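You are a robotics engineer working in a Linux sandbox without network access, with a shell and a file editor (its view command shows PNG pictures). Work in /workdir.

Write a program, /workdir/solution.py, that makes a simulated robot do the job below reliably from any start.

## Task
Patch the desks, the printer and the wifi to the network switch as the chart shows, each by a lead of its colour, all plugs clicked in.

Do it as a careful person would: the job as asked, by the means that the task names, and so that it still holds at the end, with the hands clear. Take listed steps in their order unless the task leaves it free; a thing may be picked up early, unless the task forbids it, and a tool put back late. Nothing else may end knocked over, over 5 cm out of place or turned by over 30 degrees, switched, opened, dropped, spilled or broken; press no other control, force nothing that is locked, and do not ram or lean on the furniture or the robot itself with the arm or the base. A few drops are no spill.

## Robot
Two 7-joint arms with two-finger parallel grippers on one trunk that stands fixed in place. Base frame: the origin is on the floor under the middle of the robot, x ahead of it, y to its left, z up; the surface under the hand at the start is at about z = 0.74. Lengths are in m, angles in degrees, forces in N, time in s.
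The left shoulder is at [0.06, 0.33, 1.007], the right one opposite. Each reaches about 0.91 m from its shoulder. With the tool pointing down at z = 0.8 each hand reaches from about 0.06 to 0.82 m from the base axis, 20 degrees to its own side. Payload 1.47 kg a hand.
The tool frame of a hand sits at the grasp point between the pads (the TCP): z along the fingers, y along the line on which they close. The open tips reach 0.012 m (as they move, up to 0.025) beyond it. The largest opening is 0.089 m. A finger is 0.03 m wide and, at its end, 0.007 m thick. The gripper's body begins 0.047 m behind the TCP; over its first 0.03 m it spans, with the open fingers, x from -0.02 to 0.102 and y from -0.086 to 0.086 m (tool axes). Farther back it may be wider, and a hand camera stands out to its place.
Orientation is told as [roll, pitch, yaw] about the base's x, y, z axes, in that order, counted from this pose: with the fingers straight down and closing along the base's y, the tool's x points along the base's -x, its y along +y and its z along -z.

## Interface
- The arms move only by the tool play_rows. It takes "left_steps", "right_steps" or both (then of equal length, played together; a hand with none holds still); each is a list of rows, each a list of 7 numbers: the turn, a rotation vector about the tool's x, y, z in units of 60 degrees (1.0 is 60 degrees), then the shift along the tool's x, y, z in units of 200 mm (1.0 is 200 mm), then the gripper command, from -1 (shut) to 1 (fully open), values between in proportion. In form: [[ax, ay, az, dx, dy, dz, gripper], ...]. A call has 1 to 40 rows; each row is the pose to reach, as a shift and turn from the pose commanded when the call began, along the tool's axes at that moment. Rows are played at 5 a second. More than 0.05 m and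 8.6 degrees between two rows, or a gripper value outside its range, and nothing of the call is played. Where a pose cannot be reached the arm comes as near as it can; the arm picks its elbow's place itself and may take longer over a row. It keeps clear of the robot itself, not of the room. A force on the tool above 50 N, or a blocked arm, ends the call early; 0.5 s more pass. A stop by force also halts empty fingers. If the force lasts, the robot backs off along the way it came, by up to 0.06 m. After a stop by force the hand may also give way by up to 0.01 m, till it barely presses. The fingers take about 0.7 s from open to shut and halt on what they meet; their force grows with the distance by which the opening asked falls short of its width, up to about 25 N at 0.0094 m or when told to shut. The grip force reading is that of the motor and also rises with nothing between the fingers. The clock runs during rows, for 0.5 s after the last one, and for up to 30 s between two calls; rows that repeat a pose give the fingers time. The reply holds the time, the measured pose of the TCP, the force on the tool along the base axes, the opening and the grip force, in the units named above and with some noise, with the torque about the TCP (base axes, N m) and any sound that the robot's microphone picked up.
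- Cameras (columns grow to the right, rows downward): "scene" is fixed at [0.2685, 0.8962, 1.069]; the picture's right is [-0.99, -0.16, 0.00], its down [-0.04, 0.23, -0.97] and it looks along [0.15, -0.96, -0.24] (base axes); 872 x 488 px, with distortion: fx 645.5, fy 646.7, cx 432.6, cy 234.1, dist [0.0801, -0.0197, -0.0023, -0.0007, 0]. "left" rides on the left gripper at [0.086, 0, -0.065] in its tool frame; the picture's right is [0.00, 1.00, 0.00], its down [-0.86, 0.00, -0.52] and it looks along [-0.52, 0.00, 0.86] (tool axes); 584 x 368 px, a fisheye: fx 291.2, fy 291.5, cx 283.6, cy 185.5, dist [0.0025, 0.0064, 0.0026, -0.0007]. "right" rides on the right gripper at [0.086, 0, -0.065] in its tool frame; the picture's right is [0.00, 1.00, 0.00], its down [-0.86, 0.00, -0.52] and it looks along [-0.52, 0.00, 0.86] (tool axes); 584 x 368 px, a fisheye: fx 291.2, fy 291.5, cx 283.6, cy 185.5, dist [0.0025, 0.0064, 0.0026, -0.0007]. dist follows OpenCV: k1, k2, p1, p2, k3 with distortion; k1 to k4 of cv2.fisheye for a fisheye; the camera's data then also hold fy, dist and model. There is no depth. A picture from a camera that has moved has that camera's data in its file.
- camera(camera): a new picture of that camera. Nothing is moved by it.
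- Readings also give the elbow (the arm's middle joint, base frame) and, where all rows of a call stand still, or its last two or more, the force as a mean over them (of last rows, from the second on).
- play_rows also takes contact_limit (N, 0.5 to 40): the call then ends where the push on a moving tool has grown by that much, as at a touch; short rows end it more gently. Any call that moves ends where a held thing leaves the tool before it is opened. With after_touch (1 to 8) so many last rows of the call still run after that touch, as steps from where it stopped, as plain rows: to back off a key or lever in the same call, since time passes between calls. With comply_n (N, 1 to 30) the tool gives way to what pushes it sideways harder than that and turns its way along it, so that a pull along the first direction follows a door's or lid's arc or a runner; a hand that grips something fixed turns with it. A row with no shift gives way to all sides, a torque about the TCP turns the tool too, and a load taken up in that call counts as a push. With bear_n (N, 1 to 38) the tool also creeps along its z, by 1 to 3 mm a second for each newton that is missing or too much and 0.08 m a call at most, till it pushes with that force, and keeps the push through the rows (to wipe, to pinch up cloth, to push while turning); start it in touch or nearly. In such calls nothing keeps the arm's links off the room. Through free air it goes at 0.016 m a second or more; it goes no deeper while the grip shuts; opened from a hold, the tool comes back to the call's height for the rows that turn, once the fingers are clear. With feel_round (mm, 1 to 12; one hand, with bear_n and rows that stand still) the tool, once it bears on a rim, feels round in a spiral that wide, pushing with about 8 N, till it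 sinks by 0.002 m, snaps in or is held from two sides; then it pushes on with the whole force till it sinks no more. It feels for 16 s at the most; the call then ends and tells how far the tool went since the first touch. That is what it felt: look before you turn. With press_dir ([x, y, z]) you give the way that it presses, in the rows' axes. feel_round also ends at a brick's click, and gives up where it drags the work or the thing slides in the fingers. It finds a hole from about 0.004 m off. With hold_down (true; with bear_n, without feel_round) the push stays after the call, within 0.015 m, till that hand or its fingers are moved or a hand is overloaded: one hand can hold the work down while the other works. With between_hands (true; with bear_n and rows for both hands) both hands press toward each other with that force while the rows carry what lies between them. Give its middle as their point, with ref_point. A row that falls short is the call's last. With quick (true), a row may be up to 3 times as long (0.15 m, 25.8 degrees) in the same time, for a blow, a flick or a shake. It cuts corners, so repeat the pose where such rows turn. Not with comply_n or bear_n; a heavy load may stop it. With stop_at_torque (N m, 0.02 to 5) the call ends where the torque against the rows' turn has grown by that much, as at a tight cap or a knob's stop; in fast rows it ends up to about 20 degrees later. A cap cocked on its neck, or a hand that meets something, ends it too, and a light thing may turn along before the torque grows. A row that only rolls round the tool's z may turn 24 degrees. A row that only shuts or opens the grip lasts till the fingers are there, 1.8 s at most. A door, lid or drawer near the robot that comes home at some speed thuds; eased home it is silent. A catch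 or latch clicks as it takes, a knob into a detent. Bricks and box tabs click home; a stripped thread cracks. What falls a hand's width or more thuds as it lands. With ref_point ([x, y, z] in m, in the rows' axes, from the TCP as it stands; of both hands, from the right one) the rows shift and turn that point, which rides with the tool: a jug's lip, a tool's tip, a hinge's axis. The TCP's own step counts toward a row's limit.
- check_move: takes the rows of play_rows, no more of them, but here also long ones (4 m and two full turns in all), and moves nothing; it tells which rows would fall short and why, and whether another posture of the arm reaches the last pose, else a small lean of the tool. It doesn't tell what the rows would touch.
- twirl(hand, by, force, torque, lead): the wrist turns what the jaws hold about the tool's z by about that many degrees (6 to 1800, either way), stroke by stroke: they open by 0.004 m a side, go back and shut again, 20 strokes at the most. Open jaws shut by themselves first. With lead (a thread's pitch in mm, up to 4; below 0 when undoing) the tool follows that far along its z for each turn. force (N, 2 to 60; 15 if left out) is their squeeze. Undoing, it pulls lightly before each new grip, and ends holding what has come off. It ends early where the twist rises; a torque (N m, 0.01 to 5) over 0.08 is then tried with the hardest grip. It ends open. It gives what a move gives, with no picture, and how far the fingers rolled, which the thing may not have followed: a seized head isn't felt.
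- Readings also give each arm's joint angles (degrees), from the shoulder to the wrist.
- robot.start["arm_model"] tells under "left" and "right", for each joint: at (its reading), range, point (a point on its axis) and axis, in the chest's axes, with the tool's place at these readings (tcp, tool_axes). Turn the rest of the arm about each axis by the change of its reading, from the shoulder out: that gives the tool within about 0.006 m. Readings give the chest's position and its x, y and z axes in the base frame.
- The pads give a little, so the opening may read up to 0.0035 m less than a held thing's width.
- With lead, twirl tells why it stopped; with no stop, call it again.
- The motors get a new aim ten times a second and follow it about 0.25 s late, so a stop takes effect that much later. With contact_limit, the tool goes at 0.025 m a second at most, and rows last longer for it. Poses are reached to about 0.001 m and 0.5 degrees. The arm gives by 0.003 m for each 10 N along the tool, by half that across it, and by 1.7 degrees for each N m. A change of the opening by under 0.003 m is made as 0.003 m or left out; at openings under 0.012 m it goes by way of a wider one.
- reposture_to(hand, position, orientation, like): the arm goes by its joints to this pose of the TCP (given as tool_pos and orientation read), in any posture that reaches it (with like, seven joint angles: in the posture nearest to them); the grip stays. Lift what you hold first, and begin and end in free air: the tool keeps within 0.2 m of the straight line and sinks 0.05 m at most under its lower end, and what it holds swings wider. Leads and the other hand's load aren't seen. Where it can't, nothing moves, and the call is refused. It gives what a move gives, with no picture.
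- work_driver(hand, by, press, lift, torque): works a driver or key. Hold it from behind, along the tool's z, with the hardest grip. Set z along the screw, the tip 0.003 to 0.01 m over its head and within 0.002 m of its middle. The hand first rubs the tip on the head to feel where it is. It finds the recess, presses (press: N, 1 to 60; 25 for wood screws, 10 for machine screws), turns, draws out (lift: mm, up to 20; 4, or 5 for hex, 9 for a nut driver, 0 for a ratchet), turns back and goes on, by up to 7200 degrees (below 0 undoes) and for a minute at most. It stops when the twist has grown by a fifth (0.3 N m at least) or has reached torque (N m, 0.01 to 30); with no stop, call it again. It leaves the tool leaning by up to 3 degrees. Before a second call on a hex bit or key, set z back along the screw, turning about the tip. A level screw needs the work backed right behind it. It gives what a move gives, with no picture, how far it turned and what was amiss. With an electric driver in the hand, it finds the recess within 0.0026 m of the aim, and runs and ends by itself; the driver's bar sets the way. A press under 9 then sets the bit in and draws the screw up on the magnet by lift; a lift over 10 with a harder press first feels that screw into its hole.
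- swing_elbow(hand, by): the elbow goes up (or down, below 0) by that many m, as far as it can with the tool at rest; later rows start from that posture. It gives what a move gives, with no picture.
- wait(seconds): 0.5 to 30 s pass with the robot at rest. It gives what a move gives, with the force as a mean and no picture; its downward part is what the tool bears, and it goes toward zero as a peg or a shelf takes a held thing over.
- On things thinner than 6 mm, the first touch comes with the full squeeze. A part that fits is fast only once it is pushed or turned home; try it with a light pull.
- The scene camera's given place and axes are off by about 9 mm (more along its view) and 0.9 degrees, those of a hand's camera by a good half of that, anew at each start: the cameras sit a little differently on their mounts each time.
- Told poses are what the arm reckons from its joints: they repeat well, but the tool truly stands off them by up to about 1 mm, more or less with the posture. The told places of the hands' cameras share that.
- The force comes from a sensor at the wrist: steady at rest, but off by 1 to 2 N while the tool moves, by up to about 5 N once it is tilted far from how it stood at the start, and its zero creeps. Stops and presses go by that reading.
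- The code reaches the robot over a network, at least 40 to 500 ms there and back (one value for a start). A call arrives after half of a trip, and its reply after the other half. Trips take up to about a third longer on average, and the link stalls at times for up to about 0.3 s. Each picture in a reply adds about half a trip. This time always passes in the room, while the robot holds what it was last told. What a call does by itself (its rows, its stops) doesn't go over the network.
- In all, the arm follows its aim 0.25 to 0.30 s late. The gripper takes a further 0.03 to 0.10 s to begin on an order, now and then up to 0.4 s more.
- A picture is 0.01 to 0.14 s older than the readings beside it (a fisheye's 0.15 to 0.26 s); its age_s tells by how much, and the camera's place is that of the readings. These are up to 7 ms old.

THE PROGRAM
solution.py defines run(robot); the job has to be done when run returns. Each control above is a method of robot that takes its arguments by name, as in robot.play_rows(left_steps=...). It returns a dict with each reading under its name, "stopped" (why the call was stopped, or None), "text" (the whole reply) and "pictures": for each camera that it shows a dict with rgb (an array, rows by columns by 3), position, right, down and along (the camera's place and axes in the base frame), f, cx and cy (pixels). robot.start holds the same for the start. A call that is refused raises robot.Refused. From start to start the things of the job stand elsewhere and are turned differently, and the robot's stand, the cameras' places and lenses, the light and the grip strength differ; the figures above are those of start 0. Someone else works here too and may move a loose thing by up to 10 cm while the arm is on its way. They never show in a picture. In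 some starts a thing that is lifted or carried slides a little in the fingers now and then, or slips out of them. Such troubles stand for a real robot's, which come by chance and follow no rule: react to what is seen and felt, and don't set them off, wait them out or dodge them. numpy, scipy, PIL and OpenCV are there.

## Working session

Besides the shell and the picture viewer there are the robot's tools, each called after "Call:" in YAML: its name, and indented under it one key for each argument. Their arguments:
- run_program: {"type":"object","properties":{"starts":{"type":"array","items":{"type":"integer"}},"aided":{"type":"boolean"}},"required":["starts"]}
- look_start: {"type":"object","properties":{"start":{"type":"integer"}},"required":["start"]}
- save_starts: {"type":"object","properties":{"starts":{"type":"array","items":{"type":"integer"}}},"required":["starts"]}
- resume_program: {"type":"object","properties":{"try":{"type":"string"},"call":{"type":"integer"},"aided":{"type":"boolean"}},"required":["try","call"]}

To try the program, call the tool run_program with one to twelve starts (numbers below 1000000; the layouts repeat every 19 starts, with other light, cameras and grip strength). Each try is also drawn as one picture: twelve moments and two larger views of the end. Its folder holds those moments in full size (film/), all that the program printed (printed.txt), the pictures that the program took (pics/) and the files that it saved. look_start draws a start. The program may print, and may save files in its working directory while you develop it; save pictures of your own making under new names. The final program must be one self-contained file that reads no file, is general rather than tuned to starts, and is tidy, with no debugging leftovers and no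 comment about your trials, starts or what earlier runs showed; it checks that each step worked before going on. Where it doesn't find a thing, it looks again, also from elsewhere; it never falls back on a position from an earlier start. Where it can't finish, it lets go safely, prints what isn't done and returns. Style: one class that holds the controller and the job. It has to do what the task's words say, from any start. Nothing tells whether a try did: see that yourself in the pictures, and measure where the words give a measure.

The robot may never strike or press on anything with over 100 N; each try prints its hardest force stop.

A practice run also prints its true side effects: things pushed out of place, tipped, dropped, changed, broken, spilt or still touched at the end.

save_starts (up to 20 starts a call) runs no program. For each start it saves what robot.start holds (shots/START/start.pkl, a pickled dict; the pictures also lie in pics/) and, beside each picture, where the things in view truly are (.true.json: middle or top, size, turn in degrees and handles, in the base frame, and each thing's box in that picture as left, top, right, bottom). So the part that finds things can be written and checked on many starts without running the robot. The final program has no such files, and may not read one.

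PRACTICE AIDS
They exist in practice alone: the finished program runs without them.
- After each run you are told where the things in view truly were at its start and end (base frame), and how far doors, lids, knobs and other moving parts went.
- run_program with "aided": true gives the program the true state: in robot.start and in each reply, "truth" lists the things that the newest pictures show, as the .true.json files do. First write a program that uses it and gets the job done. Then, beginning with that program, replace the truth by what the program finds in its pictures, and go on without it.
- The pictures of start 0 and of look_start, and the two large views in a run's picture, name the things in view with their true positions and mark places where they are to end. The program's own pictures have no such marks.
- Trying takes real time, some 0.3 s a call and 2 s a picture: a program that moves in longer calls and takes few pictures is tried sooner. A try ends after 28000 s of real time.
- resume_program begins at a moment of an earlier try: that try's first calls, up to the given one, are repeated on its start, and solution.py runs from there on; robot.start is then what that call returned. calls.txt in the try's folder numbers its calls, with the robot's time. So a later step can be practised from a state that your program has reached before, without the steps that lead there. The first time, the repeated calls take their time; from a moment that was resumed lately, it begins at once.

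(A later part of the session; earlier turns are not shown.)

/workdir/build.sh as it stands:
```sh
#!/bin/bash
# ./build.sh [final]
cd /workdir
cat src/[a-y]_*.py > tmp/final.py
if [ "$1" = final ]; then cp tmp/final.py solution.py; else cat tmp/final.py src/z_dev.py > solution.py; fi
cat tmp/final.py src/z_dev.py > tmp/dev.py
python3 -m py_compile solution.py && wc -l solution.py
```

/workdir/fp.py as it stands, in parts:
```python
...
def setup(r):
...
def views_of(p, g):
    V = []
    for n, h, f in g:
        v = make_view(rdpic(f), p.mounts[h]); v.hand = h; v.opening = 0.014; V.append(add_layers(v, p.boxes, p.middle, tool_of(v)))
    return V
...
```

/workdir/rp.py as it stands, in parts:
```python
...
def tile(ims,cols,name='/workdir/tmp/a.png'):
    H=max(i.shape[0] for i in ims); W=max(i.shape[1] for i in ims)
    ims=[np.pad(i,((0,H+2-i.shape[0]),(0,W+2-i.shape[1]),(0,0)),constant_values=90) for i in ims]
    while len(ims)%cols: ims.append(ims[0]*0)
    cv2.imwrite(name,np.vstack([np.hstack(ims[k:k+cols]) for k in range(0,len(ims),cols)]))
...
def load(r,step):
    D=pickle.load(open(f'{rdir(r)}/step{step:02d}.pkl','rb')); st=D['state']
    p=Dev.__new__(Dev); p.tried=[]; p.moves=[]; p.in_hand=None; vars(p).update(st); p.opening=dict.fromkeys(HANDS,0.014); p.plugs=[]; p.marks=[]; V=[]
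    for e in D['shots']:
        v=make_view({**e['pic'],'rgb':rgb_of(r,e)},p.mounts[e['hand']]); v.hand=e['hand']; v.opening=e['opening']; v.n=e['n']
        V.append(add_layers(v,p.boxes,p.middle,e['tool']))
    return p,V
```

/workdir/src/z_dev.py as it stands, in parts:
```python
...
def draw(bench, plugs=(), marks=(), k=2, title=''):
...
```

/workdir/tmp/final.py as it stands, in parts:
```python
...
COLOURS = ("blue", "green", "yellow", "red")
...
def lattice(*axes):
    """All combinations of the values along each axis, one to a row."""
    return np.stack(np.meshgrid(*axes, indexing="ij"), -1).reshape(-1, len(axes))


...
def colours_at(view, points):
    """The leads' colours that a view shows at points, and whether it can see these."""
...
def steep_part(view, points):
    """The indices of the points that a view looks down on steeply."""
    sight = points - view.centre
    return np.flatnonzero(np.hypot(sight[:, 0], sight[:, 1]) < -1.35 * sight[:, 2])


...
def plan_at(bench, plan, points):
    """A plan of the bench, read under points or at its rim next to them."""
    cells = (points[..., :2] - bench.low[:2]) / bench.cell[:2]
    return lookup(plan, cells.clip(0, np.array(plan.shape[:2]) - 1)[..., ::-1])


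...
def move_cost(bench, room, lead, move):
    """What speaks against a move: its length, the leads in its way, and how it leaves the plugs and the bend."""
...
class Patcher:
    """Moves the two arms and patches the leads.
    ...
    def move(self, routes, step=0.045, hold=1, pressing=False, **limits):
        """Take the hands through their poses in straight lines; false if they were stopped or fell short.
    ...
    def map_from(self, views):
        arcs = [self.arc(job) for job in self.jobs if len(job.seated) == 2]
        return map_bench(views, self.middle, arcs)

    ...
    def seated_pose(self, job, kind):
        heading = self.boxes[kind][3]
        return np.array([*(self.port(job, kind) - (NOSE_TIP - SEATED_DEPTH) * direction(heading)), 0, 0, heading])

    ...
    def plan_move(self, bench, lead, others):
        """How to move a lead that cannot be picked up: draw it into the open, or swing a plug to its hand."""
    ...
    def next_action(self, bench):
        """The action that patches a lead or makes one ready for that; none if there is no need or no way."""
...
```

```bash
cd /workdir && cat t30.py | head -30; grep -l DRAG runs/032_start*/out.txt | head -20 >/dev/null; for r in 146 148 135 144 140; do awk -v r=$r '/^== step/{s=$3} /DRAG draw/{printf "032_%s:%s ", r, s}' runs/032_start$r/out.txt; done; echo; cut -c1-200 tmp/after.txt | head -40
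```

```text
exec(open('/workdir/rp.py').read())
# t30.py cols scale run:step ... : plan offline, with the full zone drawn
ims=[]
for a in sys.argv[3:]:
    r,k=a.split(':')
    try: p,V=load(r,int(k))
    except Exception as e: print(a,e); continue
    t=time.time(); print('###',a)
    p.flush=lambda:None; p.moves=p.moves or eval(os.environ.get('MOVES','[]'))
    B=p.map_from(V[:10]); p.bench=B
    Patcher.patch_lead=lambda *a:None; Patcher.drag=lambda *a:None; p.unplug=lambda b,j:print('UNPLUG')
    p.advance(B); print('time',round(time.time()-t,1))
    im=draw(B,p.plugs,p.marks,title=a)
    z=cv2.resize(zone_plan(B,[p.arc(j) for j in p.jobs]),None,fx=2,fy=2)[::-1,::-1]
    im=np.maximum(im,(z*45)[...,None].astype(np.uint8))
    ims.append(cv2.resize(im,None,fx=float(sys.argv[2]),fy=float(sys.argv[2]),interpolation=cv2.INTER_AREA))
tile(ims,int(sys.argv[1]))
032_146:3 032_146:6 032_146:12 032_146:17 032_146:22 032_146:24 032_148:1 032_148:4 032_148:6 032_148:10 032_148:11 032_148:15 032_135:6 032_135:11 032_135:13 032_135:15 032_144:2 032_144:3 032_144:6 032_144:11 032_140:3 032_140:6 032_140:8 032_140:10 032_140:12 032_140:15 032_140:16 032_140:18 
### 032_146:0
  under b0.20/g:11o22,19o55,56u44,64o32 WOVEN b0.20/y:17o50,26o37 y0.17/g:42o49,53u60 WOVEN
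  lead blue cost=-3.38 pickup=None job=False sure=True l:[0.5908 -0.1440 0.7467 0.0 -2.7 7.8]/0.77 r:[0.5957 -0.1836 0.7466 0.0 -2.4 6.6]/0.76
  lead green cost=-3.38 pickup=None job=False sure=True l:[0.5513 -0.0502 0.7461 0.0 -2.1 0.3]/0.68 r:[0.5507 -0.0909 0.7461 0.0 -2.1 -1.2]/0.70
  lead red cost=-2.82 pickup=None job=False sure=True l:[0.6162 -0.0026 0.7465 0.0 -1.9 10.8]/0.79 r:[0.6225 -0.0417 0.7466 0.0 -1.2 9.6]/0.77
  lead blue cost=-0.11 pickup=0.51 job=False sure=True l:[0.4776 0.0963 0.7472 0.0 6.0 -36.9]/0.79 r:[0.4445 0.0482 0.7471 0.0 3.9 -47.7]/0.78
  lead blue cost=0.00 pickup=None job=False sure=True l:[0.6494 0.3634 0.7463 0.0 -1.6 2.4]/0.80 r:[0.6512 0.3233 0.7466 0.0 3.3 1.8]/0.84
  lead green cost=0.00 pickup=None job=False sure=True l:[0.5523 -0.2379 0.7461 0.0 -2.0 0.1]/0.69 r:[0.5533 -0.2782 0.7459 0.0 -0.5 -0.2]/0.68
  lead green cost=2.62 pickup=None job=False sure=True l:[0.5568 0.1409 0.7458 0.0 -0.4 5.4]/0.74 r:[0.5468 0.1230 0.7471 0.0 4.5 -18.5]/0.70
  lead yellow cost=12.76 pickup=None job=False sure=True l:[0.5564 0.2521 0.7461 0.0 0.8 17.1]/0.84 r:[0.5691 0.2183 0.7460 0.0 1.8 20.4]/0.84
  DRAG unweavel blue {hold={hand=left pose=[0.4776 0.0963 0.7707 0.0 0.0 -36.9] opening=0.0220 core=0.0160 index=-1 cost=1.0268} route=([0.4776 0.0963 0.8207 0.0 0.0 -36.9], [0.5046 0.1832 0.8207 0.0 
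### 032_146:11
  under b0.20/g:49u39,49u40,49u41,54o47 WOVEN y0.17/g:40o32
  lead yellow cost=-6.06 pickup=None job=False sure=True l:[0.5521 0.2533 0.7472 0.0 1.9 13.7]/0.80 r:[0.5623 0.2154 0.7463 0.0 1.3 12.1]/0.66
  lead blue cost=0.00 pickup=None job=False sure=True l:[0.6490 0.3632 0.7468 0.0 -2.0 2.9]/0.80 r:[0.6507 0.3233 0.7475 0.0 1.8 1.6]/0.84
  lead blue cost=2.73 pickup=0.73 job=False sure=True l:[0.5098 0.2662 0.7476 0.0 0.0 25.5]/0.80 r:[0.3946 -0.0036 0.7466 0.0 4.5 -75.2]/0.75
  lead green cost=13.88 pickup=None job=False sure=True l:[0.5226 0.2239 0.7471 0.0 -0.7 17.7]/0.75 r:[0.5337 0.1481 0.7465 0.0 4.1 2.2]/0.64
  DRAG unweaver blue {hold={hand=right pose=[0.3752 0.0573 0.7679 0.0 0.0 -69.2] opening=0.0200 core=0.0080 index=7 cost=0.7769} route=([0.3752 0.0573 0.8179 0.0 0.0 -69.2], [0.4361 0.1162 0.8179 0.0 
### 032_146:15
  under y0.20/b:15o13,45o36 y0.20/g:32u11,45o19 WOVEN
  lead yellow cost=-3.92 pickup=None job=False sure=True l:[0.5236 0.2522 0.7483 0.0 4.1 6.3]/0.85 r:[0.5287 0.2148 0.7472 0.0 -4.0 6.3]/0.78
  lead green cost=-0.97 pickup=0.03 job=False sure=True l:[0.3778 0.2764 0.7466 0.0 0.2 56.5]/0.79 r:[0.4232 -0.0142 0.7458 0.0 0.6 -44.5]/0.70
  lead blue cost=0.00 pickup=None job=False sure=True l:[0.6495 0.3633 0.7465 0.0 -0.7 2.3]/0.80 r:[0.6514 0.3234 0.7465 0.0 2.3 1.4]/0.84
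  lead blue cost=3.32 pickup=None job=False sure=True l:[0.5074 0.2654 0.7461 0.0 1.5 21.2]/0.79 r:[0.5252 0.1918 0.7567 0.0 -4.5 11.8]/0.71
  DRAG unweaver yellow {hold={hand=left pose=[0.4890 0.2103 0.7650 0.0 0.0 6.3] opening=0.0140 core=0.0080 index=3 cost=0.3202} route=([0.4890 0.2103 0.8150 0.0 0.0 6.3], [0.4648 0.2910 0.8150 0.0 0.0
### 032_148:10
  under
  lead yellow cost=-3.24 pickup=None job=False sure=True l:[0.4932 0.3286 0.7469 0.0 -0.8 -13.8]/0.69 r:[0.4910 0.3095 0.7475 0.0 -2.7 -12.6]/0.33
  lead green cost=-2.82 pickup=None job=False sure=False l:[0.4726 -0.0824 0.7460 0.0 1.9 3.9]/0.66 r:[0.4699 -0.1658 0.7461 0.0 -2.0 -31.6]/0.67
  lead green cost=-2.82 pickup=None job=False sure=False l:[0.4726 -0.0451 0.7470 0.0 -6.8 -2.4]/0.41 r:[0.4529 -0.2004 0.7462 0.0 -1.5 -30.2]/0.67
  DRAG draw green {hold={hand=left pose=[0.3086 -0.1196 0.7648 0.0 0.0 157.8] opening=0.0140 core=0.0080 index=12 cost=0.8385} route=([0.3086 -0.1196 0.7848 0.0 0.0 157.8], [0.2598 -0.1086 0.7848 0.0 
### 032_148:15
  under
  lead yellow cost=-3.24 pickup=None job=False sure=True l:[0.4931 0.3287 0.7468 0.0 0.4 -14.1]/0.69 r:[0.4911 0.3095 0.7480 0.0 -5.9 -12.1]/0.32
  DRAG draw yellow {hold={hand=left pose=[0.3806 0.3243 0.7645 0.0 0.0 4.4] opening=0.0200 core=0.0080 index=21 cost=1.2548} route=([0.3806 0.3243 0.7845 0.0 0.0 4.4], [0.3433 0.2940 0.7845 0.0 0.0 15
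### 032_135:13
  under
  lead blue cost=-2.96 pickup=None job=False sure=False l:[0.5549 0.0774 0.7463 0.0 -3.5 5.4]/0.58 r:[0.4744 0.0770 0.7400 0.0 0.0 41.1]/0.00
  DRAG draw blue {hold={hand=left pose=[0.3677 0.0973 0.7639 0.0 0.0 13.4] opening=0.0200 core=0.0080 index=-1 cost=0.0911} route=([0.3677 0.0973 0.7839 0.0 0.0 13.4], [0.3292 0.1660 0.7839 0.0 0.0 -1
### 032_144:12
```

```bash
cd /workdir && cat > t65.py <<'EOF'
exec(open('/workdir/rp.py').read())
import io, contextlib
G = move_cost.__globals__; new = G['edge_cost']
def old(bench, lead, move):
    after = min(pose[0] for pose in move.plugs.values()) - bench.edge
    return np.interp(bench.edge - lead.bend[0] - move.shift[0], [0, 0.05, 0.11, 0.12], [0, 0.2, 1, 100]) + np.interp(after, [0.04, 0.05, 0.08], [100, 1, 0])
for a in sys.argv[1:]:
    r,k=a.split(':'); p,V=load(r,int(k)); p.flush=lambda:None
    B=p.map_from(V[:10]); p.bench=B
    def pm(bench, lead, others):
        out=[]
        for f in (old,new):
            G['edge_cost']=f; plan=Patcher.plan_move(p,bench,lead,others)
            out.append(plan and f"{plan.move.part} turn {plan.move.turn:.0f} shift {plan.move.shift.round(3)} cost {plan.cost:.2f} plug-edge {min(q[0] for q in plan.move.plugs.values())-bench.edge:.3f} arcs {min(plan_at(bench,bench.off_arcs,q) for q in plan.move.plugs.values()):.3f}")
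        print(a, COLOURS[lead.colour], '\n   old', out[0], '\n   new', out[1], file=sys.stderr); return plan
    p.plan_move=pm
    with contextlib.redirect_stdout(io.StringIO()): p.next_action(B)
EOF
time ( (OMP_NUM_THREADS=1 python3 t65.py 032_146:22 032_146:24 032_148:10 032_148:11 032_148:15 032_135:13 032_135:15 2>tmp/o1.txt &
OMP_NUM_THREADS=1 python3 t65.py 032_144:6 032_144:11 032_140:12 032_140:15 032_140:16 032_140:18 032_146:17 2>tmp/o2.txt; wait) ); cat tmp/o1.txt tmp/o2.txt
```

```text
032_146:22 blue 
   old bend turn 0 shift [-0.047 -0.029] cost 0.91 plug-edge 0.140 arcs 0.036 
   new bend turn 0 shift [-0.047 -0.029] cost 0.91 plug-edge 0.140 arcs 0.036
032_146:22 blue 
   old bend turn 3 shift [-0.053 -0.014] cost 10.23 plug-edge 0.297 arcs 0.040 
   new bend turn 3 shift [-0.053 -0.014] cost 10.23 plug-edge 0.297 arcs 0.040
032_146:24 blue 
   old bend turn 24 shift [-0.165 -0.188] cost 4.86 plug-edge 0.159 arcs 0.078 
   new bend turn 24 shift [-0.165 -0.188] cost 4.86 plug-edge 0.159 arcs 0.078
032_148:10 yellow 
   old bend turn 20 shift [-0.076 -0.087] cost 12.29 plug-edge 0.218 arcs 0.036 
   new bend turn 20 shift [-0.076 -0.087] cost 12.29 plug-edge 0.218 arcs 0.036
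032_148:10 green 
   old bend turn 3 shift [-0.055  0.003] cost 2.42 plug-edge 0.219 arcs 0.035 
   new bend turn 3 shift [-0.055  0.003] cost 2.42 plug-edge 0.219 arcs 0.035
032_148:10 green 
   old bend turn 0 shift [-0.098  0.022] cost 2.25 plug-edge 0.168 arcs 0.034 
   new bend turn 0 shift [-0.098  0.022] cost 2.25 plug-edge 0.168 arcs 0.034
032_148:11 yellow 
   old bend turn 22 shift [-0.089 -0.094] cost 12.16 plug-edge 0.206 arcs 0.043 
   new bend turn 22 shift [-0.089 -0.094] cost 12.16 plug-edge 0.206 arcs 0.043
032_148:11 green 
   old bend turn -4 shift [-0.03   0.026] cost 8.53 plug-edge 0.209 arcs 0.044 
   new bend turn -4 shift [-0.03   0.026] cost 8.53 plug-edge 0.209 arcs 0.044
032_148:15 yellow 
   old bend turn 22 shift [-0.082 -0.101] cost 12.20 plug-edge 0.207 arcs 0.037 
   new bend turn 22 shift [-0.082 -0.101] cost 12.20 plug-edge 0.207 arcs 0.037
032_135:13 blue 
   old bend turn -30 shift [-0.082  0.155] cost 7.81 plug-edge 0.117 arcs 0.000 
   new bend turn -30 shift [-0.082  0.155] cost 7.81 plug-edge 0.117 arcs 0.000
032_135:15 blue 
   old bend turn 27 shift [-0.108 -0.138] cost 5.43 plug-edge 0.084 arcs 0.029 
   new bend turn 13 shift [-0.068 -0.051] cost 5.57 plug-edge 0.140 arcs 0.022
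032_144:6 green 
   old bend turn -15 shift [-0.075  0.087] cost 2.98 plug-edge 0.090 arcs 0.040 
   new bend turn -15 shift [-0.075  0.087] cost 3.00 plug-edge 0.090 arcs 0.040
032_144:6 blue 
   old bend turn -27 shift [-0.049  0.168] cost 11.42 plug-edge 0.248 arcs 0.012 
   new bend turn -27 shift [-0.049  0.168] cost 11.42 plug-edge 0.248 arcs 0.012
032_144:6 blue 
   old right turn -70 shift [-0.014 -0.079] cost 6.45 plug-edge 0.117 arcs 0.098 
   new right turn -70 shift [-0.014 -0.079] cost 6.45 plug-edge 0.117 arcs 0.098
032_144:11 blue 
   old bend turn -25 shift [-0.131  0.213] cost 9.01 plug-edge 0.174 arcs 0.042 
   new bend turn -25 shift [-0.131  0.213] cost 9.01 plug-edge 0.174 arcs 0.042
032_140:12 blue 
   old right turn -87 shift [ 0. -0.] cost 8.71 plug-edge 0.241 arcs 0.000 
   new right turn -87 shift [ 0. -0.] cost 8.71 plug-edge 0.241 arcs 0.000
032_140:12 green 
   old bend turn -22 shift [-0.149  0.141] cost 3.87 plug-edge 0.203 arcs 0.103 
   new bend turn -22 shift [-0.149  0.141] cost 3.87 plug-edge 0.203 arcs 0.103
032_140:15 blue 
   old bend turn 13 shift [-0.139 -0.042] cost 2.67 plug-edge 0.198 arcs 0.033 
   new bend turn 13 shift [-0.139 -0.042] cost 2.67 plug-edge 0.198 arcs 0.033
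032_140:16 blue 
   old bend turn 5 shift [-0.082 -0.058] cost 3.99 plug-edge 0.137 arcs 0.041 
   new bend turn 5 shift [-0.082 -0.058] cost 3.99 plug-edge 0.137 arcs 0.041
032_140:18 blue 
   old bend turn -14 shift [-0.043  0.055] cost 6.94 plug-edge 0.138 arcs 0.034 
   new bend turn -14 shift [-0.043  0.055] cost 6.94 plug-edge 0.138 arcs 0.034
032_146:17 yellow 
   old bend turn 5 shift [-0.06 -0.08] cost 4.67 plug-edge 0.053 arcs 0.083 
   new bend turn 5 shift [-0.06 -0.08] cost 8.30 plug-edge 0.053 arcs 0.083
032_146:17 blue 
   old bend turn 3 shift [-0.053 -0.014] cost 10.40 plug-edge 0.297 arcs 0.040 
   new bend turn 3 shift [-0.053 -0.014] cost 10.40 plug-edge 0.297 arcs 0.040
real	1m13.639s
user	2m12.886s
sys	0m0.933s
```

```bash
cd /workdir && ./build.sh final && python3 lint.py; cp -r src old/src_044; diff solution.py runs/039_start192/solution.py; grep -n "open(\|pickle\|imwrite\|print(" solution.py; python3 -c "import solution"; ls -ld --time-style=full-iso runs/039_start192/solution.py runs/039_start208/film.png; df -h /workdir | tail -1
```

```text
1902 solution.py
unused def __init__
attrs never read {None}
1902 lines; {100: 228, 110: 104, 120: 0, 130: 0, 140: 0}
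43d42
< STEEP = -14                             # the pitch of a plug whose nose is too high for the port
548c547
<     The camera looks along the plug from above: a nose that is lower seems shorter, a raised one longer and duller.
---
>     The camera looks along the plug from above: a nose that is lower seems shorter.
550c549
<     along = np.arange(0, 0.055, 0.0001)
---
>     along = np.arange(0, 0.035, 0.0001)
559c558
<     tip = along[np.argmax(change * np.interp(along - front, [0.0035, 0.015, 0.018, 0.029], [1, 1, 2.5, 2.5], 0, 0))]
---
>     tip = along[np.argmax(change * (np.abs(along - front - 0.0095) < 0.006))]
876,880d874
< def levelled(pose, grasp):
<     """A pose with the hand of this grasp tilted so that its plug is level."""
<     return np.array([*pose[:4], grasp.pitch if grasp.flip else -grasp.pitch, pose[5]])
< 
< 
939a934,938
> def roomiest_rest(bench, room, grasp):
>     """The one of a grasp's resting poses at which its plug would lie least cramped."""
>     return grasp.rests[cramp(bench, room, np.array(grasp.rests)[:, [0, 1, 5]] - [0, 0, grasp.flip]).argmin()]
> 
> 
1021,1030d1019
< def edge_cost(bench, lead, move):
<     """What speaks against a move at the table's front edge, where a hanging bend turns the other leg along."""
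<     before = min(plug.pose[0] for plug in lead.plugs.values()) - bench.edge
<     after = min(pose[0] for pose in move.plugs.values()) - bench.edge
<     if move.part in HANDS and lead.bend[0] < bench.edge:
<         after = min(after, turned(lead.plugs[OTHER[move.part]].pose, lead.bend, move.turn / 2)[0] - bench.edge)
<     return (np.interp(bench.edge - lead.bend[0] - move.shift[0], [0, 0.05, 0.11, 0.12], [0, 0.2, 1, 100])
<             + np.interp(after, [0.04, 0.05, 0.075, 0.09], [100 if after < before else 6, 5, 1, 0]))
< 
< 
1046c1035,1036
<             + edge_cost(bench, lead, move)
---
>             + np.interp(bench.edge - bend[0], [0, 0.05, 0.11, 0.12], [0, 0.2, 1, 100])
>             + np.interp(after[:, 0].min() - bench.edge, [0.04, 0.05, 0.08], [100, 1, 0])
1595c1585
<         """Grip a plug, deeper if it is aslant and from either side if it is not yet flat; give the width held."""
---
>         """Grip a plug, deeper if it is aslant and from either side if it is on edge; give the width held."""
1599,1600c1589,1590
<             width = self.take(hand, at_height(pose, max(self.pose[hand][2] - 0.003, TABLE_Z + TIP_LENGTH + 0.002)))
<         upright = at_height(pose, max(pose[2], self.pose[hand][2]) + 0.0015)
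---
>             width = self.take(hand, at_height(pose, max(pose[2] - 0.003, TABLE_Z + TIP_LENGTH + 0.002)))
>         upright = pose + 0.0015 * HIGHER
1602c1592
<             if (0.011 < width < FLAT_WIDTH or 0.0165 < width < 0.019) and self.can_stand(hand, slanted):
---
>             if 0.011 < width < FLAT_WIDTH and self.can_stand(hand, slanted):
1741c1731
<         if not (grasp.pitch > STEEP and self.gripper_clear(ready) and self.carry({hand: [ready + 0.02 * HIGHER]})):
---
>         if not (self.gripper_clear(ready) and self.carry({hand: [at_height(ready, ready[2] + 0.02)]})):
1759,1764d1748
<     def resting(self, bench, room, grasp):
<         """The one of a grasp's resting poses at which its plug would lie least cramped, and level if it can."""
<         rest = grasp.rests[cramp(bench, room, np.array(grasp.rests)[:, [0, 1, 5]] - [0, 0, grasp.flip]).argmin()]
<         level = levelled(rest, grasp)
<         return level if reaches(grasp.hand, level) and self.gripper_clear(level - 0.05 * HIGHER) else rest
< 
1773c1757
<         rests = {grasp.hand: self.resting(bench, room, grasp) for grasp in grasps if self.holding(grasp.hand)}
---
>         rests = {grasp.hand: roomiest_rest(bench, room, grasp) for grasp in grasps if self.holding(grasp.hand)}
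1841c1825
<         grasp = SimpleNamespace(hand=hand, flip=0, pitch=0)
---
>         grasp = SimpleNamespace(hand=hand, flip=0)
1889:            print("Not done: the panel and the switch were not found.")
1891:            print("Not done: the chart could not be read.")
1897:                print(f"Not done: the {COLOURS[job.colour]} lead from panel port {job.ports['panel'] + 1} "
-rw-r--r-- 1 agent agent  102103 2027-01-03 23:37:55.273856540 +0000 runs/039_start192/solution.py
-rw-r--r-- 1 agent agent 1422864 1970-01-01 00:00:00.000000000 +0000 runs/039_start208/film.png
/dev/vda        252G   19G   64G  23% /
```

Call:
run_program:
  starts: [216,221,209,210,212,213]

```text
start 216: the program ran to its end; ended at 1984 s after 1144 calls; force stops 0; side effects: none; picture: runs/044_start216/film.png
truly, at the start (base frame, m): blue patch lead middle [0.386, 0.221, 0.745]; blue plug middle [0.502, 0.158, 0.746], turned -125.0 degrees; blue plug middle [0.462, 0.122, 0.746], turned -131.0 degrees; blue patch lead middle [0.412, -0.08, 0.743]; blue plug middle [0.541, -0.089, 0.746], turned -116.0 degrees; blue plug middle [0.523, -0.125, 0.746], turned -116.0 degrees; blue patch lead middle [0.502, 0.399, 0.743]; blue plug middle [0.613, 0.459, 0.746], turned -69.0 degrees; blue plug middle [0.627, 0.422, 0.746], turned -69.0 degrees; green patch lead middle [0.353, -0.025, 0.743]; green plug middle [0.48, -0.014, 0.746], turned -94.0 degrees; green plug middle [0.477, -0.054, 0.746], turned -94.0 degrees; green patch lead middle [0.351, 0.265, 0.744]; green plug middle [0.475, 0.247, 0.746], turned -109.0 degrees; green plug middle [0.469, 0.217, 0.747], turned -104.0 degrees; green patch lead middle [0.494, -0.284, 0.743]
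truly, at the end (base frame, m): blue patch lead middle [0.5, 0.171, 0.76]; blue plug middle [0.588, 0.333, 0.78], turned -88.0 degrees; blue plug middle [0.588, 0.008, 0.78], turned -92.0 degrees; blue patch lead middle [0.501, 0.111, 0.761]; blue plug middle [0.588, 0.277, 0.78], turned -88.0 degrees; blue plug middle [0.588, -0.048, 0.78], turned -91.0 degrees; blue patch lead middle [0.48, 0.184, 0.766]; blue plug middle [0.588, 0.305, 0.78], turned -89.0 degrees; blue plug middle [0.588, 0.063, 0.78], turned -90.0 degrees; green patch lead middle [0.5, 0.058, 0.761]; green plug middle [0.588, 0.221, 0.78], turned -88.0 degrees; green plug middle [0.588, -0.104, 0.78], turned -92.0 degrees; green patch lead middle [0.475, 0.141, 0.761]; green plug middle [0.587, 0.249, 0.78], turned -89.0 degrees; green plug middle [0.588, 0.036, 0.78], turned -91.0 degrees; green patch lead middle [0.475, 0.087, 0.765]

start 221: the program ran to its end; ended at 1931 s after 1177 calls; force stops 0; side effects: none; picture: runs/044_start221/film.png
truly, at the start (base frame, m): blue patch lead middle [0.334, 0.085, 0.743]; blue plug middle [0.457, 0.114, 0.746], turned -85.0 degrees; blue plug middle [0.46, 0.075, 0.746], turned -86.0 degrees; blue patch lead middle [0.366, -0.17, 0.744]; blue plug middle [0.49, -0.145, 0.746], turned -84.0 degrees; blue plug middle [0.493, -0.183, 0.746], turned -89.0 degrees; blue patch lead middle [0.454, 0.291, 0.746]; blue plug middle [0.546, 0.374, 0.746], turned -50.0 degrees; blue plug middle [0.571, 0.343, 0.746], turned -50.0 degrees; green patch lead middle [0.346, -0.072, 0.746]; green plug middle [0.466, -0.044, 0.75], turned 108.0 degrees; green plug middle [0.471, -0.073, 0.746], turned 88.0 degrees; green patch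 lead middle [0.337, 0.173, 0.743]; green plug middle [0.463, 0.194, 0.746], turned -89.0 degrees; green plug middle [0.463, 0.154, 0.746], turned -90.0 degrees; green patch lead middle [0.362, -0.231, 0.743]
truly, at the end (base frame, m): blue patch lead middle [0.45, 0.12, 0.764]; blue plug middle [0.538, 0.283, 0.78], turned -89.0 degrees; blue plug middle [0.538, -0.042, 0.78], turned -91.0 degrees; blue patch lead middle [0.449, 0.062, 0.761]; blue plug middle [0.538, 0.227, 0.78], turned -88.0 degrees; blue plug middle [0.538, -0.098, 0.78], turned -92.0 degrees; blue patch lead middle [0.429, 0.138, 0.766]; blue plug middle [0.538, 0.255, 0.78], turned -88.0 degrees; blue plug middle [0.538, 0.014, 0.78], turned -91.0 degrees; green patch lead middle [0.425, 0.091, 0.763]; green plug middle [0.538, -0.014, 0.78], turned 89.0 degrees; green plug middle [0.537, 0.199, 0.78], turned 92.0 degrees; green patch lead middle [0.449, 0.01, 0.762]; green plug middle [0.538, 0.171, 0.78], turned -89.0 degrees; green plug middle [0.537, -0.154, 0.78], turned -93.0 degrees; green patch lead middle [0.425, 0.036, 0.761]

start 209: the program ran to its end; ended at 1977 s after 1069 calls; force stops 0; side effects: none; picture: runs/044_start209/film.png
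truly, at the start (base frame, m): blue patch lead middle [0.292, 0.065, 0.743]; blue plug middle [0.411, 0.107, 0.746], turned -79.0 degrees; blue plug middle [0.419, 0.068, 0.746], turned -79.0 degrees; blue patch lead middle [0.311, -0.146, 0.743]; blue plug middle [0.432, -0.162, 0.746], turned -107.0 degrees; blue plug middle [0.434, -0.178, 0.746], turned -100.0 degrees; blue patch lead middle [0.338, 0.355, 0.743]; blue plug middle [0.463, 0.361, 0.746], turned -94.0 degrees; blue plug middle [0.463, 0.343, 0.746], turned -88.0 degrees; green patch lead middle [0.34, 0.001, 0.748]; green plug middle [0.457, -0.039, 0.747], turned 77.0 degrees; green plug middle [0.435, -0.078, 0.746], turned 45.0 degrees; green patch lead middle [0.399, 0.152, 0.743]; green plug middle [0.524, 0.135, 0.746], turned -104.0 degrees; green plug middle [0.514, 0.097, 0.746], turned -104.0 degrees; green patch lead middle [0.463, -0.288, 0.743]
truly, at the end (base frame, m): blue patch lead middle [0.45, 0.062, 0.768]; blue plug middle [0.538, 0.226, 0.779], turned -87.0 degrees; blue plug middle [0.538, -0.098, 0.78], turned -92.0 degrees; blue patch lead middle [0.449, 0.12, 0.768]; blue plug middle [0.538, 0.283, 0.78], turned -88.0 degrees; blue plug middle [0.538, -0.042, 0.78], turned -91.0 degrees; blue patch lead middle [0.429, 0.134, 0.766]; blue plug middle [0.538, 0.255, 0.78], turned -89.0 degrees; blue plug middle [0.538, 0.014, 0.78], turned -91.0 degrees; green patch lead middle [0.462, 0.008, 0.765]; green plug middle [0.538, 0.171, 0.78], turned 92.0 degrees; green plug middle [0.538, -0.154, 0.78], turned 88.0 degrees; green patch lead middle [0.426, 0.036, 0.766]; green plug middle [0.538, 0.143, 0.78], turned -89.0 degrees; green plug middle [0.538, -0.07, 0.78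], turned -91.0 degrees; green patch lead middle [0.424, 0.091, 0.77]

start 210: the program ran to its end; ended at 1663 s after 870 calls; force stops 0; side effects: none; picture: runs/044_start210/film.png
truly, at the start (base frame, m): blue patch lead middle [0.41, 0.197, 0.743]; blue plug middle [0.532, 0.199, 0.746], turned -97.0 degrees; blue plug middle [0.537, 0.164, 0.746], turned -98.0 degrees; blue patch lead middle [0.574, -0.141, 0.743]; blue plug middle [0.658, -0.16, 0.746], turned -58.0 degrees; blue plug middle [0.679, -0.194, 0.746], turned -58.0 degrees; blue patch lead middle [0.527, 0.464, 0.743]; blue plug middle [0.65, 0.498, 0.746], turned -83.0 degrees; blue plug middle [0.654, 0.458, 0.746], turned -83.0 degrees; green patch lead middle [0.431, 0.008, 0.743]; green plug middle [0.553, 0.045, 0.746], turned -82.0 degrees; green plug middle [0.558, 0.005, 0.746], turned -82.0 degrees; green patch lead middle [0.487, 0.222, 0.747]; green plug middle [0.61, 0.241, 0.746], turned -91.0 degrees; green plug middle [0.609, 0.201, 0.746], turned -91.0 degrees; green patch lead middle [0.443, -0.224, 0.743]
truly, at the end (base frame, m): blue patch lead middle [0.548, 0.164, 0.772]; blue plug middle [0.638, 0.327, 0.78], turned -89.0 degrees; blue plug middle [0.637, 0.002, 0.78], turned -91.0 degrees; blue patch lead middle [0.556, 0.226, 0.77]; blue plug middle [0.637, 0.383, 0.78], turned -89.0 degrees; blue plug middle [0.638, 0.057, 0.78], turned -90.0 degrees; blue patch lead middle [0.529, 0.234, 0.77]; blue plug middle [0.638, 0.355, 0.78], turned -90.0 degrees; blue plug middle [0.638, 0.113, 0.78], turned -90.0 degrees; green patch lead middle [0.551, 0.109, 0.761]; green plug middle [0.638, 0.271, 0.78], turned -89.0 degrees; green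 plug middle [0.638, -0.054, 0.78], turned -92.0 degrees; green patch lead middle [0.524, 0.191, 0.759]; green plug middle [0.637, 0.299, 0.78], turned -89.0 degrees; green plug middle [0.638, 0.086, 0.78], turned -91.0 degrees; green patch lead middle [0.525, 0.136, 0.762]

start 212: the program ran to its end; ended at 1793 s after 950 calls; force stops 1, the hardest at 56 N; side effects: none; picture: runs/044_start212/film.png
truly, at the start (base frame, m): blue patch lead middle [0.462, 0.081, 0.743]; blue plug middle [0.585, 0.116, 0.746], turned -83.0 degrees; blue plug middle [0.589, 0.077, 0.746], turned -80.0 degrees; blue patch lead middle [0.463, -0.17, 0.743]; blue plug middle [0.587, -0.141, 0.746], turned -86.0 degrees; blue plug middle [0.59, -0.181, 0.746], turned -86.0 degrees; blue patch lead middle [0.387, 0.311, 0.743]; blue plug middle [0.493, 0.382, 0.746], turned -65.0 degrees; blue plug middle [0.51, 0.345, 0.746], turned -65.0 degrees; green patch lead middle [0.442, -0.04, 0.744]; green plug middle [0.562, -0.061, 0.746], turned -110.0 degrees; green plug middle [0.56, -0.098, 0.746], turned -110.0 degrees; green patch lead middle [0.459, 0.185, 0.743]; green plug middle [0.586, 0.195, 0.746], turned -95.0 degrees; green plug middle [0.582, 0.155, 0.746], turned -93.0 degrees; green patch lead middle [0.528, -0.219, 0.743]
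truly, at the end (base frame, m): blue patch lead middle [0.551, 0.064, 0.764]; blue plug middle [0.638, 0.227, 0.78], turned -90.0 degrees; blue plug middle [0.638, -0.098, 0.78], turned -91.0 degrees; blue patch lead middle [0.549, 0.118, 0.768]; blue plug middle [0.638, 0.283, 0.78], turned -88.0 degrees; blue plug middle [0.638, -0.042, 0.78], turned -91.0 degrees; blue patch lead middle [0.53, 0.134, 0.765]; blue plug middle [0.638, 0.255, 0.78], turned -90.0 degrees; blue plug middle [0.638, 0.014, 0.78], turned -91.0 degrees; green patch lead middle [0.551, 0.008, 0.761]; green plug middle [0.638, 0.171, 0.78], turned -88.0 degrees; green plug middle [0.638, -0.154, 0.78], turned -91.0 degrees; green patch lead middle [0.525, 0.036, 0.762]; green plug middle [0.638, 0.143, 0.78], turned -89.0 degrees; green plug middle [0.637, -0.07, 0.78], turned -91.0 degrees; green patch lead middle [0.525, 0.082, 0.766]

start 213: the program ran to its end; ended at 1472 s after 877 calls; force stops 0; side effects: none; picture: runs/044_start213/film.png
truly, at the start (base frame, m): blue patch lead middle [0.486, 0.079, 0.743]; blue plug middle [0.61, 0.106, 0.746], turned -86.0 degrees; blue plug middle [0.612, 0.066, 0.746], turned -86.0 degrees; blue patch lead middle [0.477, -0.161, 0.743]; blue plug middle [0.603, -0.145, 0.746], turned -91.0 degrees; blue plug middle [0.602, -0.185, 0.746], turned -92.0 degrees; blue patch lead middle [0.559, 0.42, 0.743]; blue plug middle [0.677, 0.374, 0.746], turned -120.0 degrees; blue plug middle [0.657, 0.34, 0.746], turned -120.0 degrees; green patch lead middle [0.429, -0.068, 0.743]; green plug middle [0.556, -0.067, 0.746], turned -99.0 degrees; green plug middle [0.55, -0.106, 0.746], turned -99.0 degrees; green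 patch lead middle [0.431, 0.17, 0.743]; green plug middle [0.554, 0.202, 0.746], turned -84.0 degrees; green plug middle [0.558, 0.163, 0.746], turned -84.0 degrees; green patch lead middle [0.525, -0.306, 0.743]
truly, at the end (base frame, m): blue patch lead middle [0.551, 0.064, 0.765]; blue plug middle [0.638, 0.227, 0.78], turned -89.0 degrees; blue plug middle [0.638, -0.098, 0.78], turned -90.0 degrees; blue patch lead middle [0.551, 0.12, 0.763]; blue plug middle [0.638, 0.283, 0.78], turned -88.0 degrees; blue plug middle [0.638, -0.042, 0.78], turned -91.0 degrees; blue patch lead middle [0.529, 0.133, 0.766]; blue plug middle [0.638, 0.255, 0.78], turned -90.0 degrees; blue plug middle [0.638, 0.014, 0.78], turned -90.0 degrees; green patch lead middle [0.525, 0.092, 0.763]; green plug middle [0.638, 0.199, 0.78], turned -90.0 degrees; green plug middle [0.638, -0.014, 0.78], turned -91.0 degrees; green patch lead middle [0.551, 0.009, 0.761]; green plug middle [0.638, 0.171, 0.78], turned -89.0 degrees; green plug middle [0.638, -0.154, 0.78], turned -91.0 degrees; green patch lead middle [0.525, 0.035, 0.764]
```

```bash
cd /workdir && cat runs/044_start*/printed.txt; cat t52.py; cat > t66.py <<'EOF'
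# end maps of whole tries, with the colour seen at each of the 16 ports
exec(open('/workdir/fp.py').read())
ims=[]
for r in sys.argv[1:]:
    p,S=setup(r); V=views_of(p,S[-1]); b=p.map_from(V)
    out=[]
    for j in p.jobs:
        ok=[]
        for kind in ('panel','switch'):
            body = p.seated_pose(j, kind)[:3] + lattice([-0.008, -0.004, 0.0], [-0.003, 0.003], [0.0])
            s=[c.mean(0) for c,seen in (colours_at(v,body) for v in V if len(steep_part(v,body))) if seen.all()]
            m=np.median(s,0); ok.append(bool(m.argmax()==j.colour and m.max()>0.5))
        out.append(f"{COLOURS[j.colour][0]}{j.ports['panel']}>{j.ports['switch']+1}:{'ok' if all(ok) else ok}")
    print(r,len(S),'surveys',*out)
    ims.append(cv2.resize(draw(b,title=r)[60:420,120:780],None,fx=0.75,fy=0.75,interpolation=cv2.INTER_AREA))
tile(ims,3)
EOF
python3 t66.py 044_216 044_221 044_209 044_210 044_212 044_213; ls runs/044_start212; grep -v 'play_rows$\|camera$' runs/044_start212/calls.txt | head -20
```

```text
exec(open('/workdir/fp.py').read())
r = sys.argv[1]; p, S = setup(r); print(len(S), 'surveys', [g[0][0] for g in S], p.middle)
ims = []
for k in map(int, sys.argv[4:]):
    b = p.map_from(views_of(p, S[k])); im = draw(b, title=f'{r} {k}')
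    ims.append(cv2.resize(im, None, fx=float(sys.argv[3]), fy=float(sys.argv[3]), interpolation=cv2.INTER_AREA))
tile(ims, int(sys.argv[2]))
044_216 24 surveys b0>3:ok b1>1:ok b2>5:ok g3>2:ok g4>7:ok g5>4:ok y6>8:ok r7>6:ok
044_221 26 surveys b0>3:ok b1>1:ok b2>5:ok g3>2:ok g4>7:ok g5>4:ok y6>8:ok r7>6:ok
044_209 21 surveys b0>3:ok b1>1:ok b2>5:ok g3>2:ok g4>7:ok g5>4:ok y6>8:ok r7>6:ok
044_210 16 surveys b0>3:ok b1>1:ok b2>5:ok g3>2:ok g4>7:ok g5>4:ok y6>8:ok r7>6:ok
044_212 19 surveys b0>3:ok b1>1:ok b2>5:ok g3>2:ok g4>7:ok g5>4:ok y6>8:ok r7>6:ok
044_213 17 surveys b0>3:ok b1>1:ok b2>5:ok g3>2:ok g4>7:ok g5>4:ok y6>8:ok r7>6:ok
calls.txt
film
film.png
pics
printed.txt
solution.py
24 31.8 s reposture_to
25 33.1 s reposture_to
192 384.7 s reposture_to
401 798.8 s reposture_to
600 1170.0 s reposture_to
735 1423.3 s reposture_to
808 1550.0 s reposture_to
933 1771.3 s reposture_to
```

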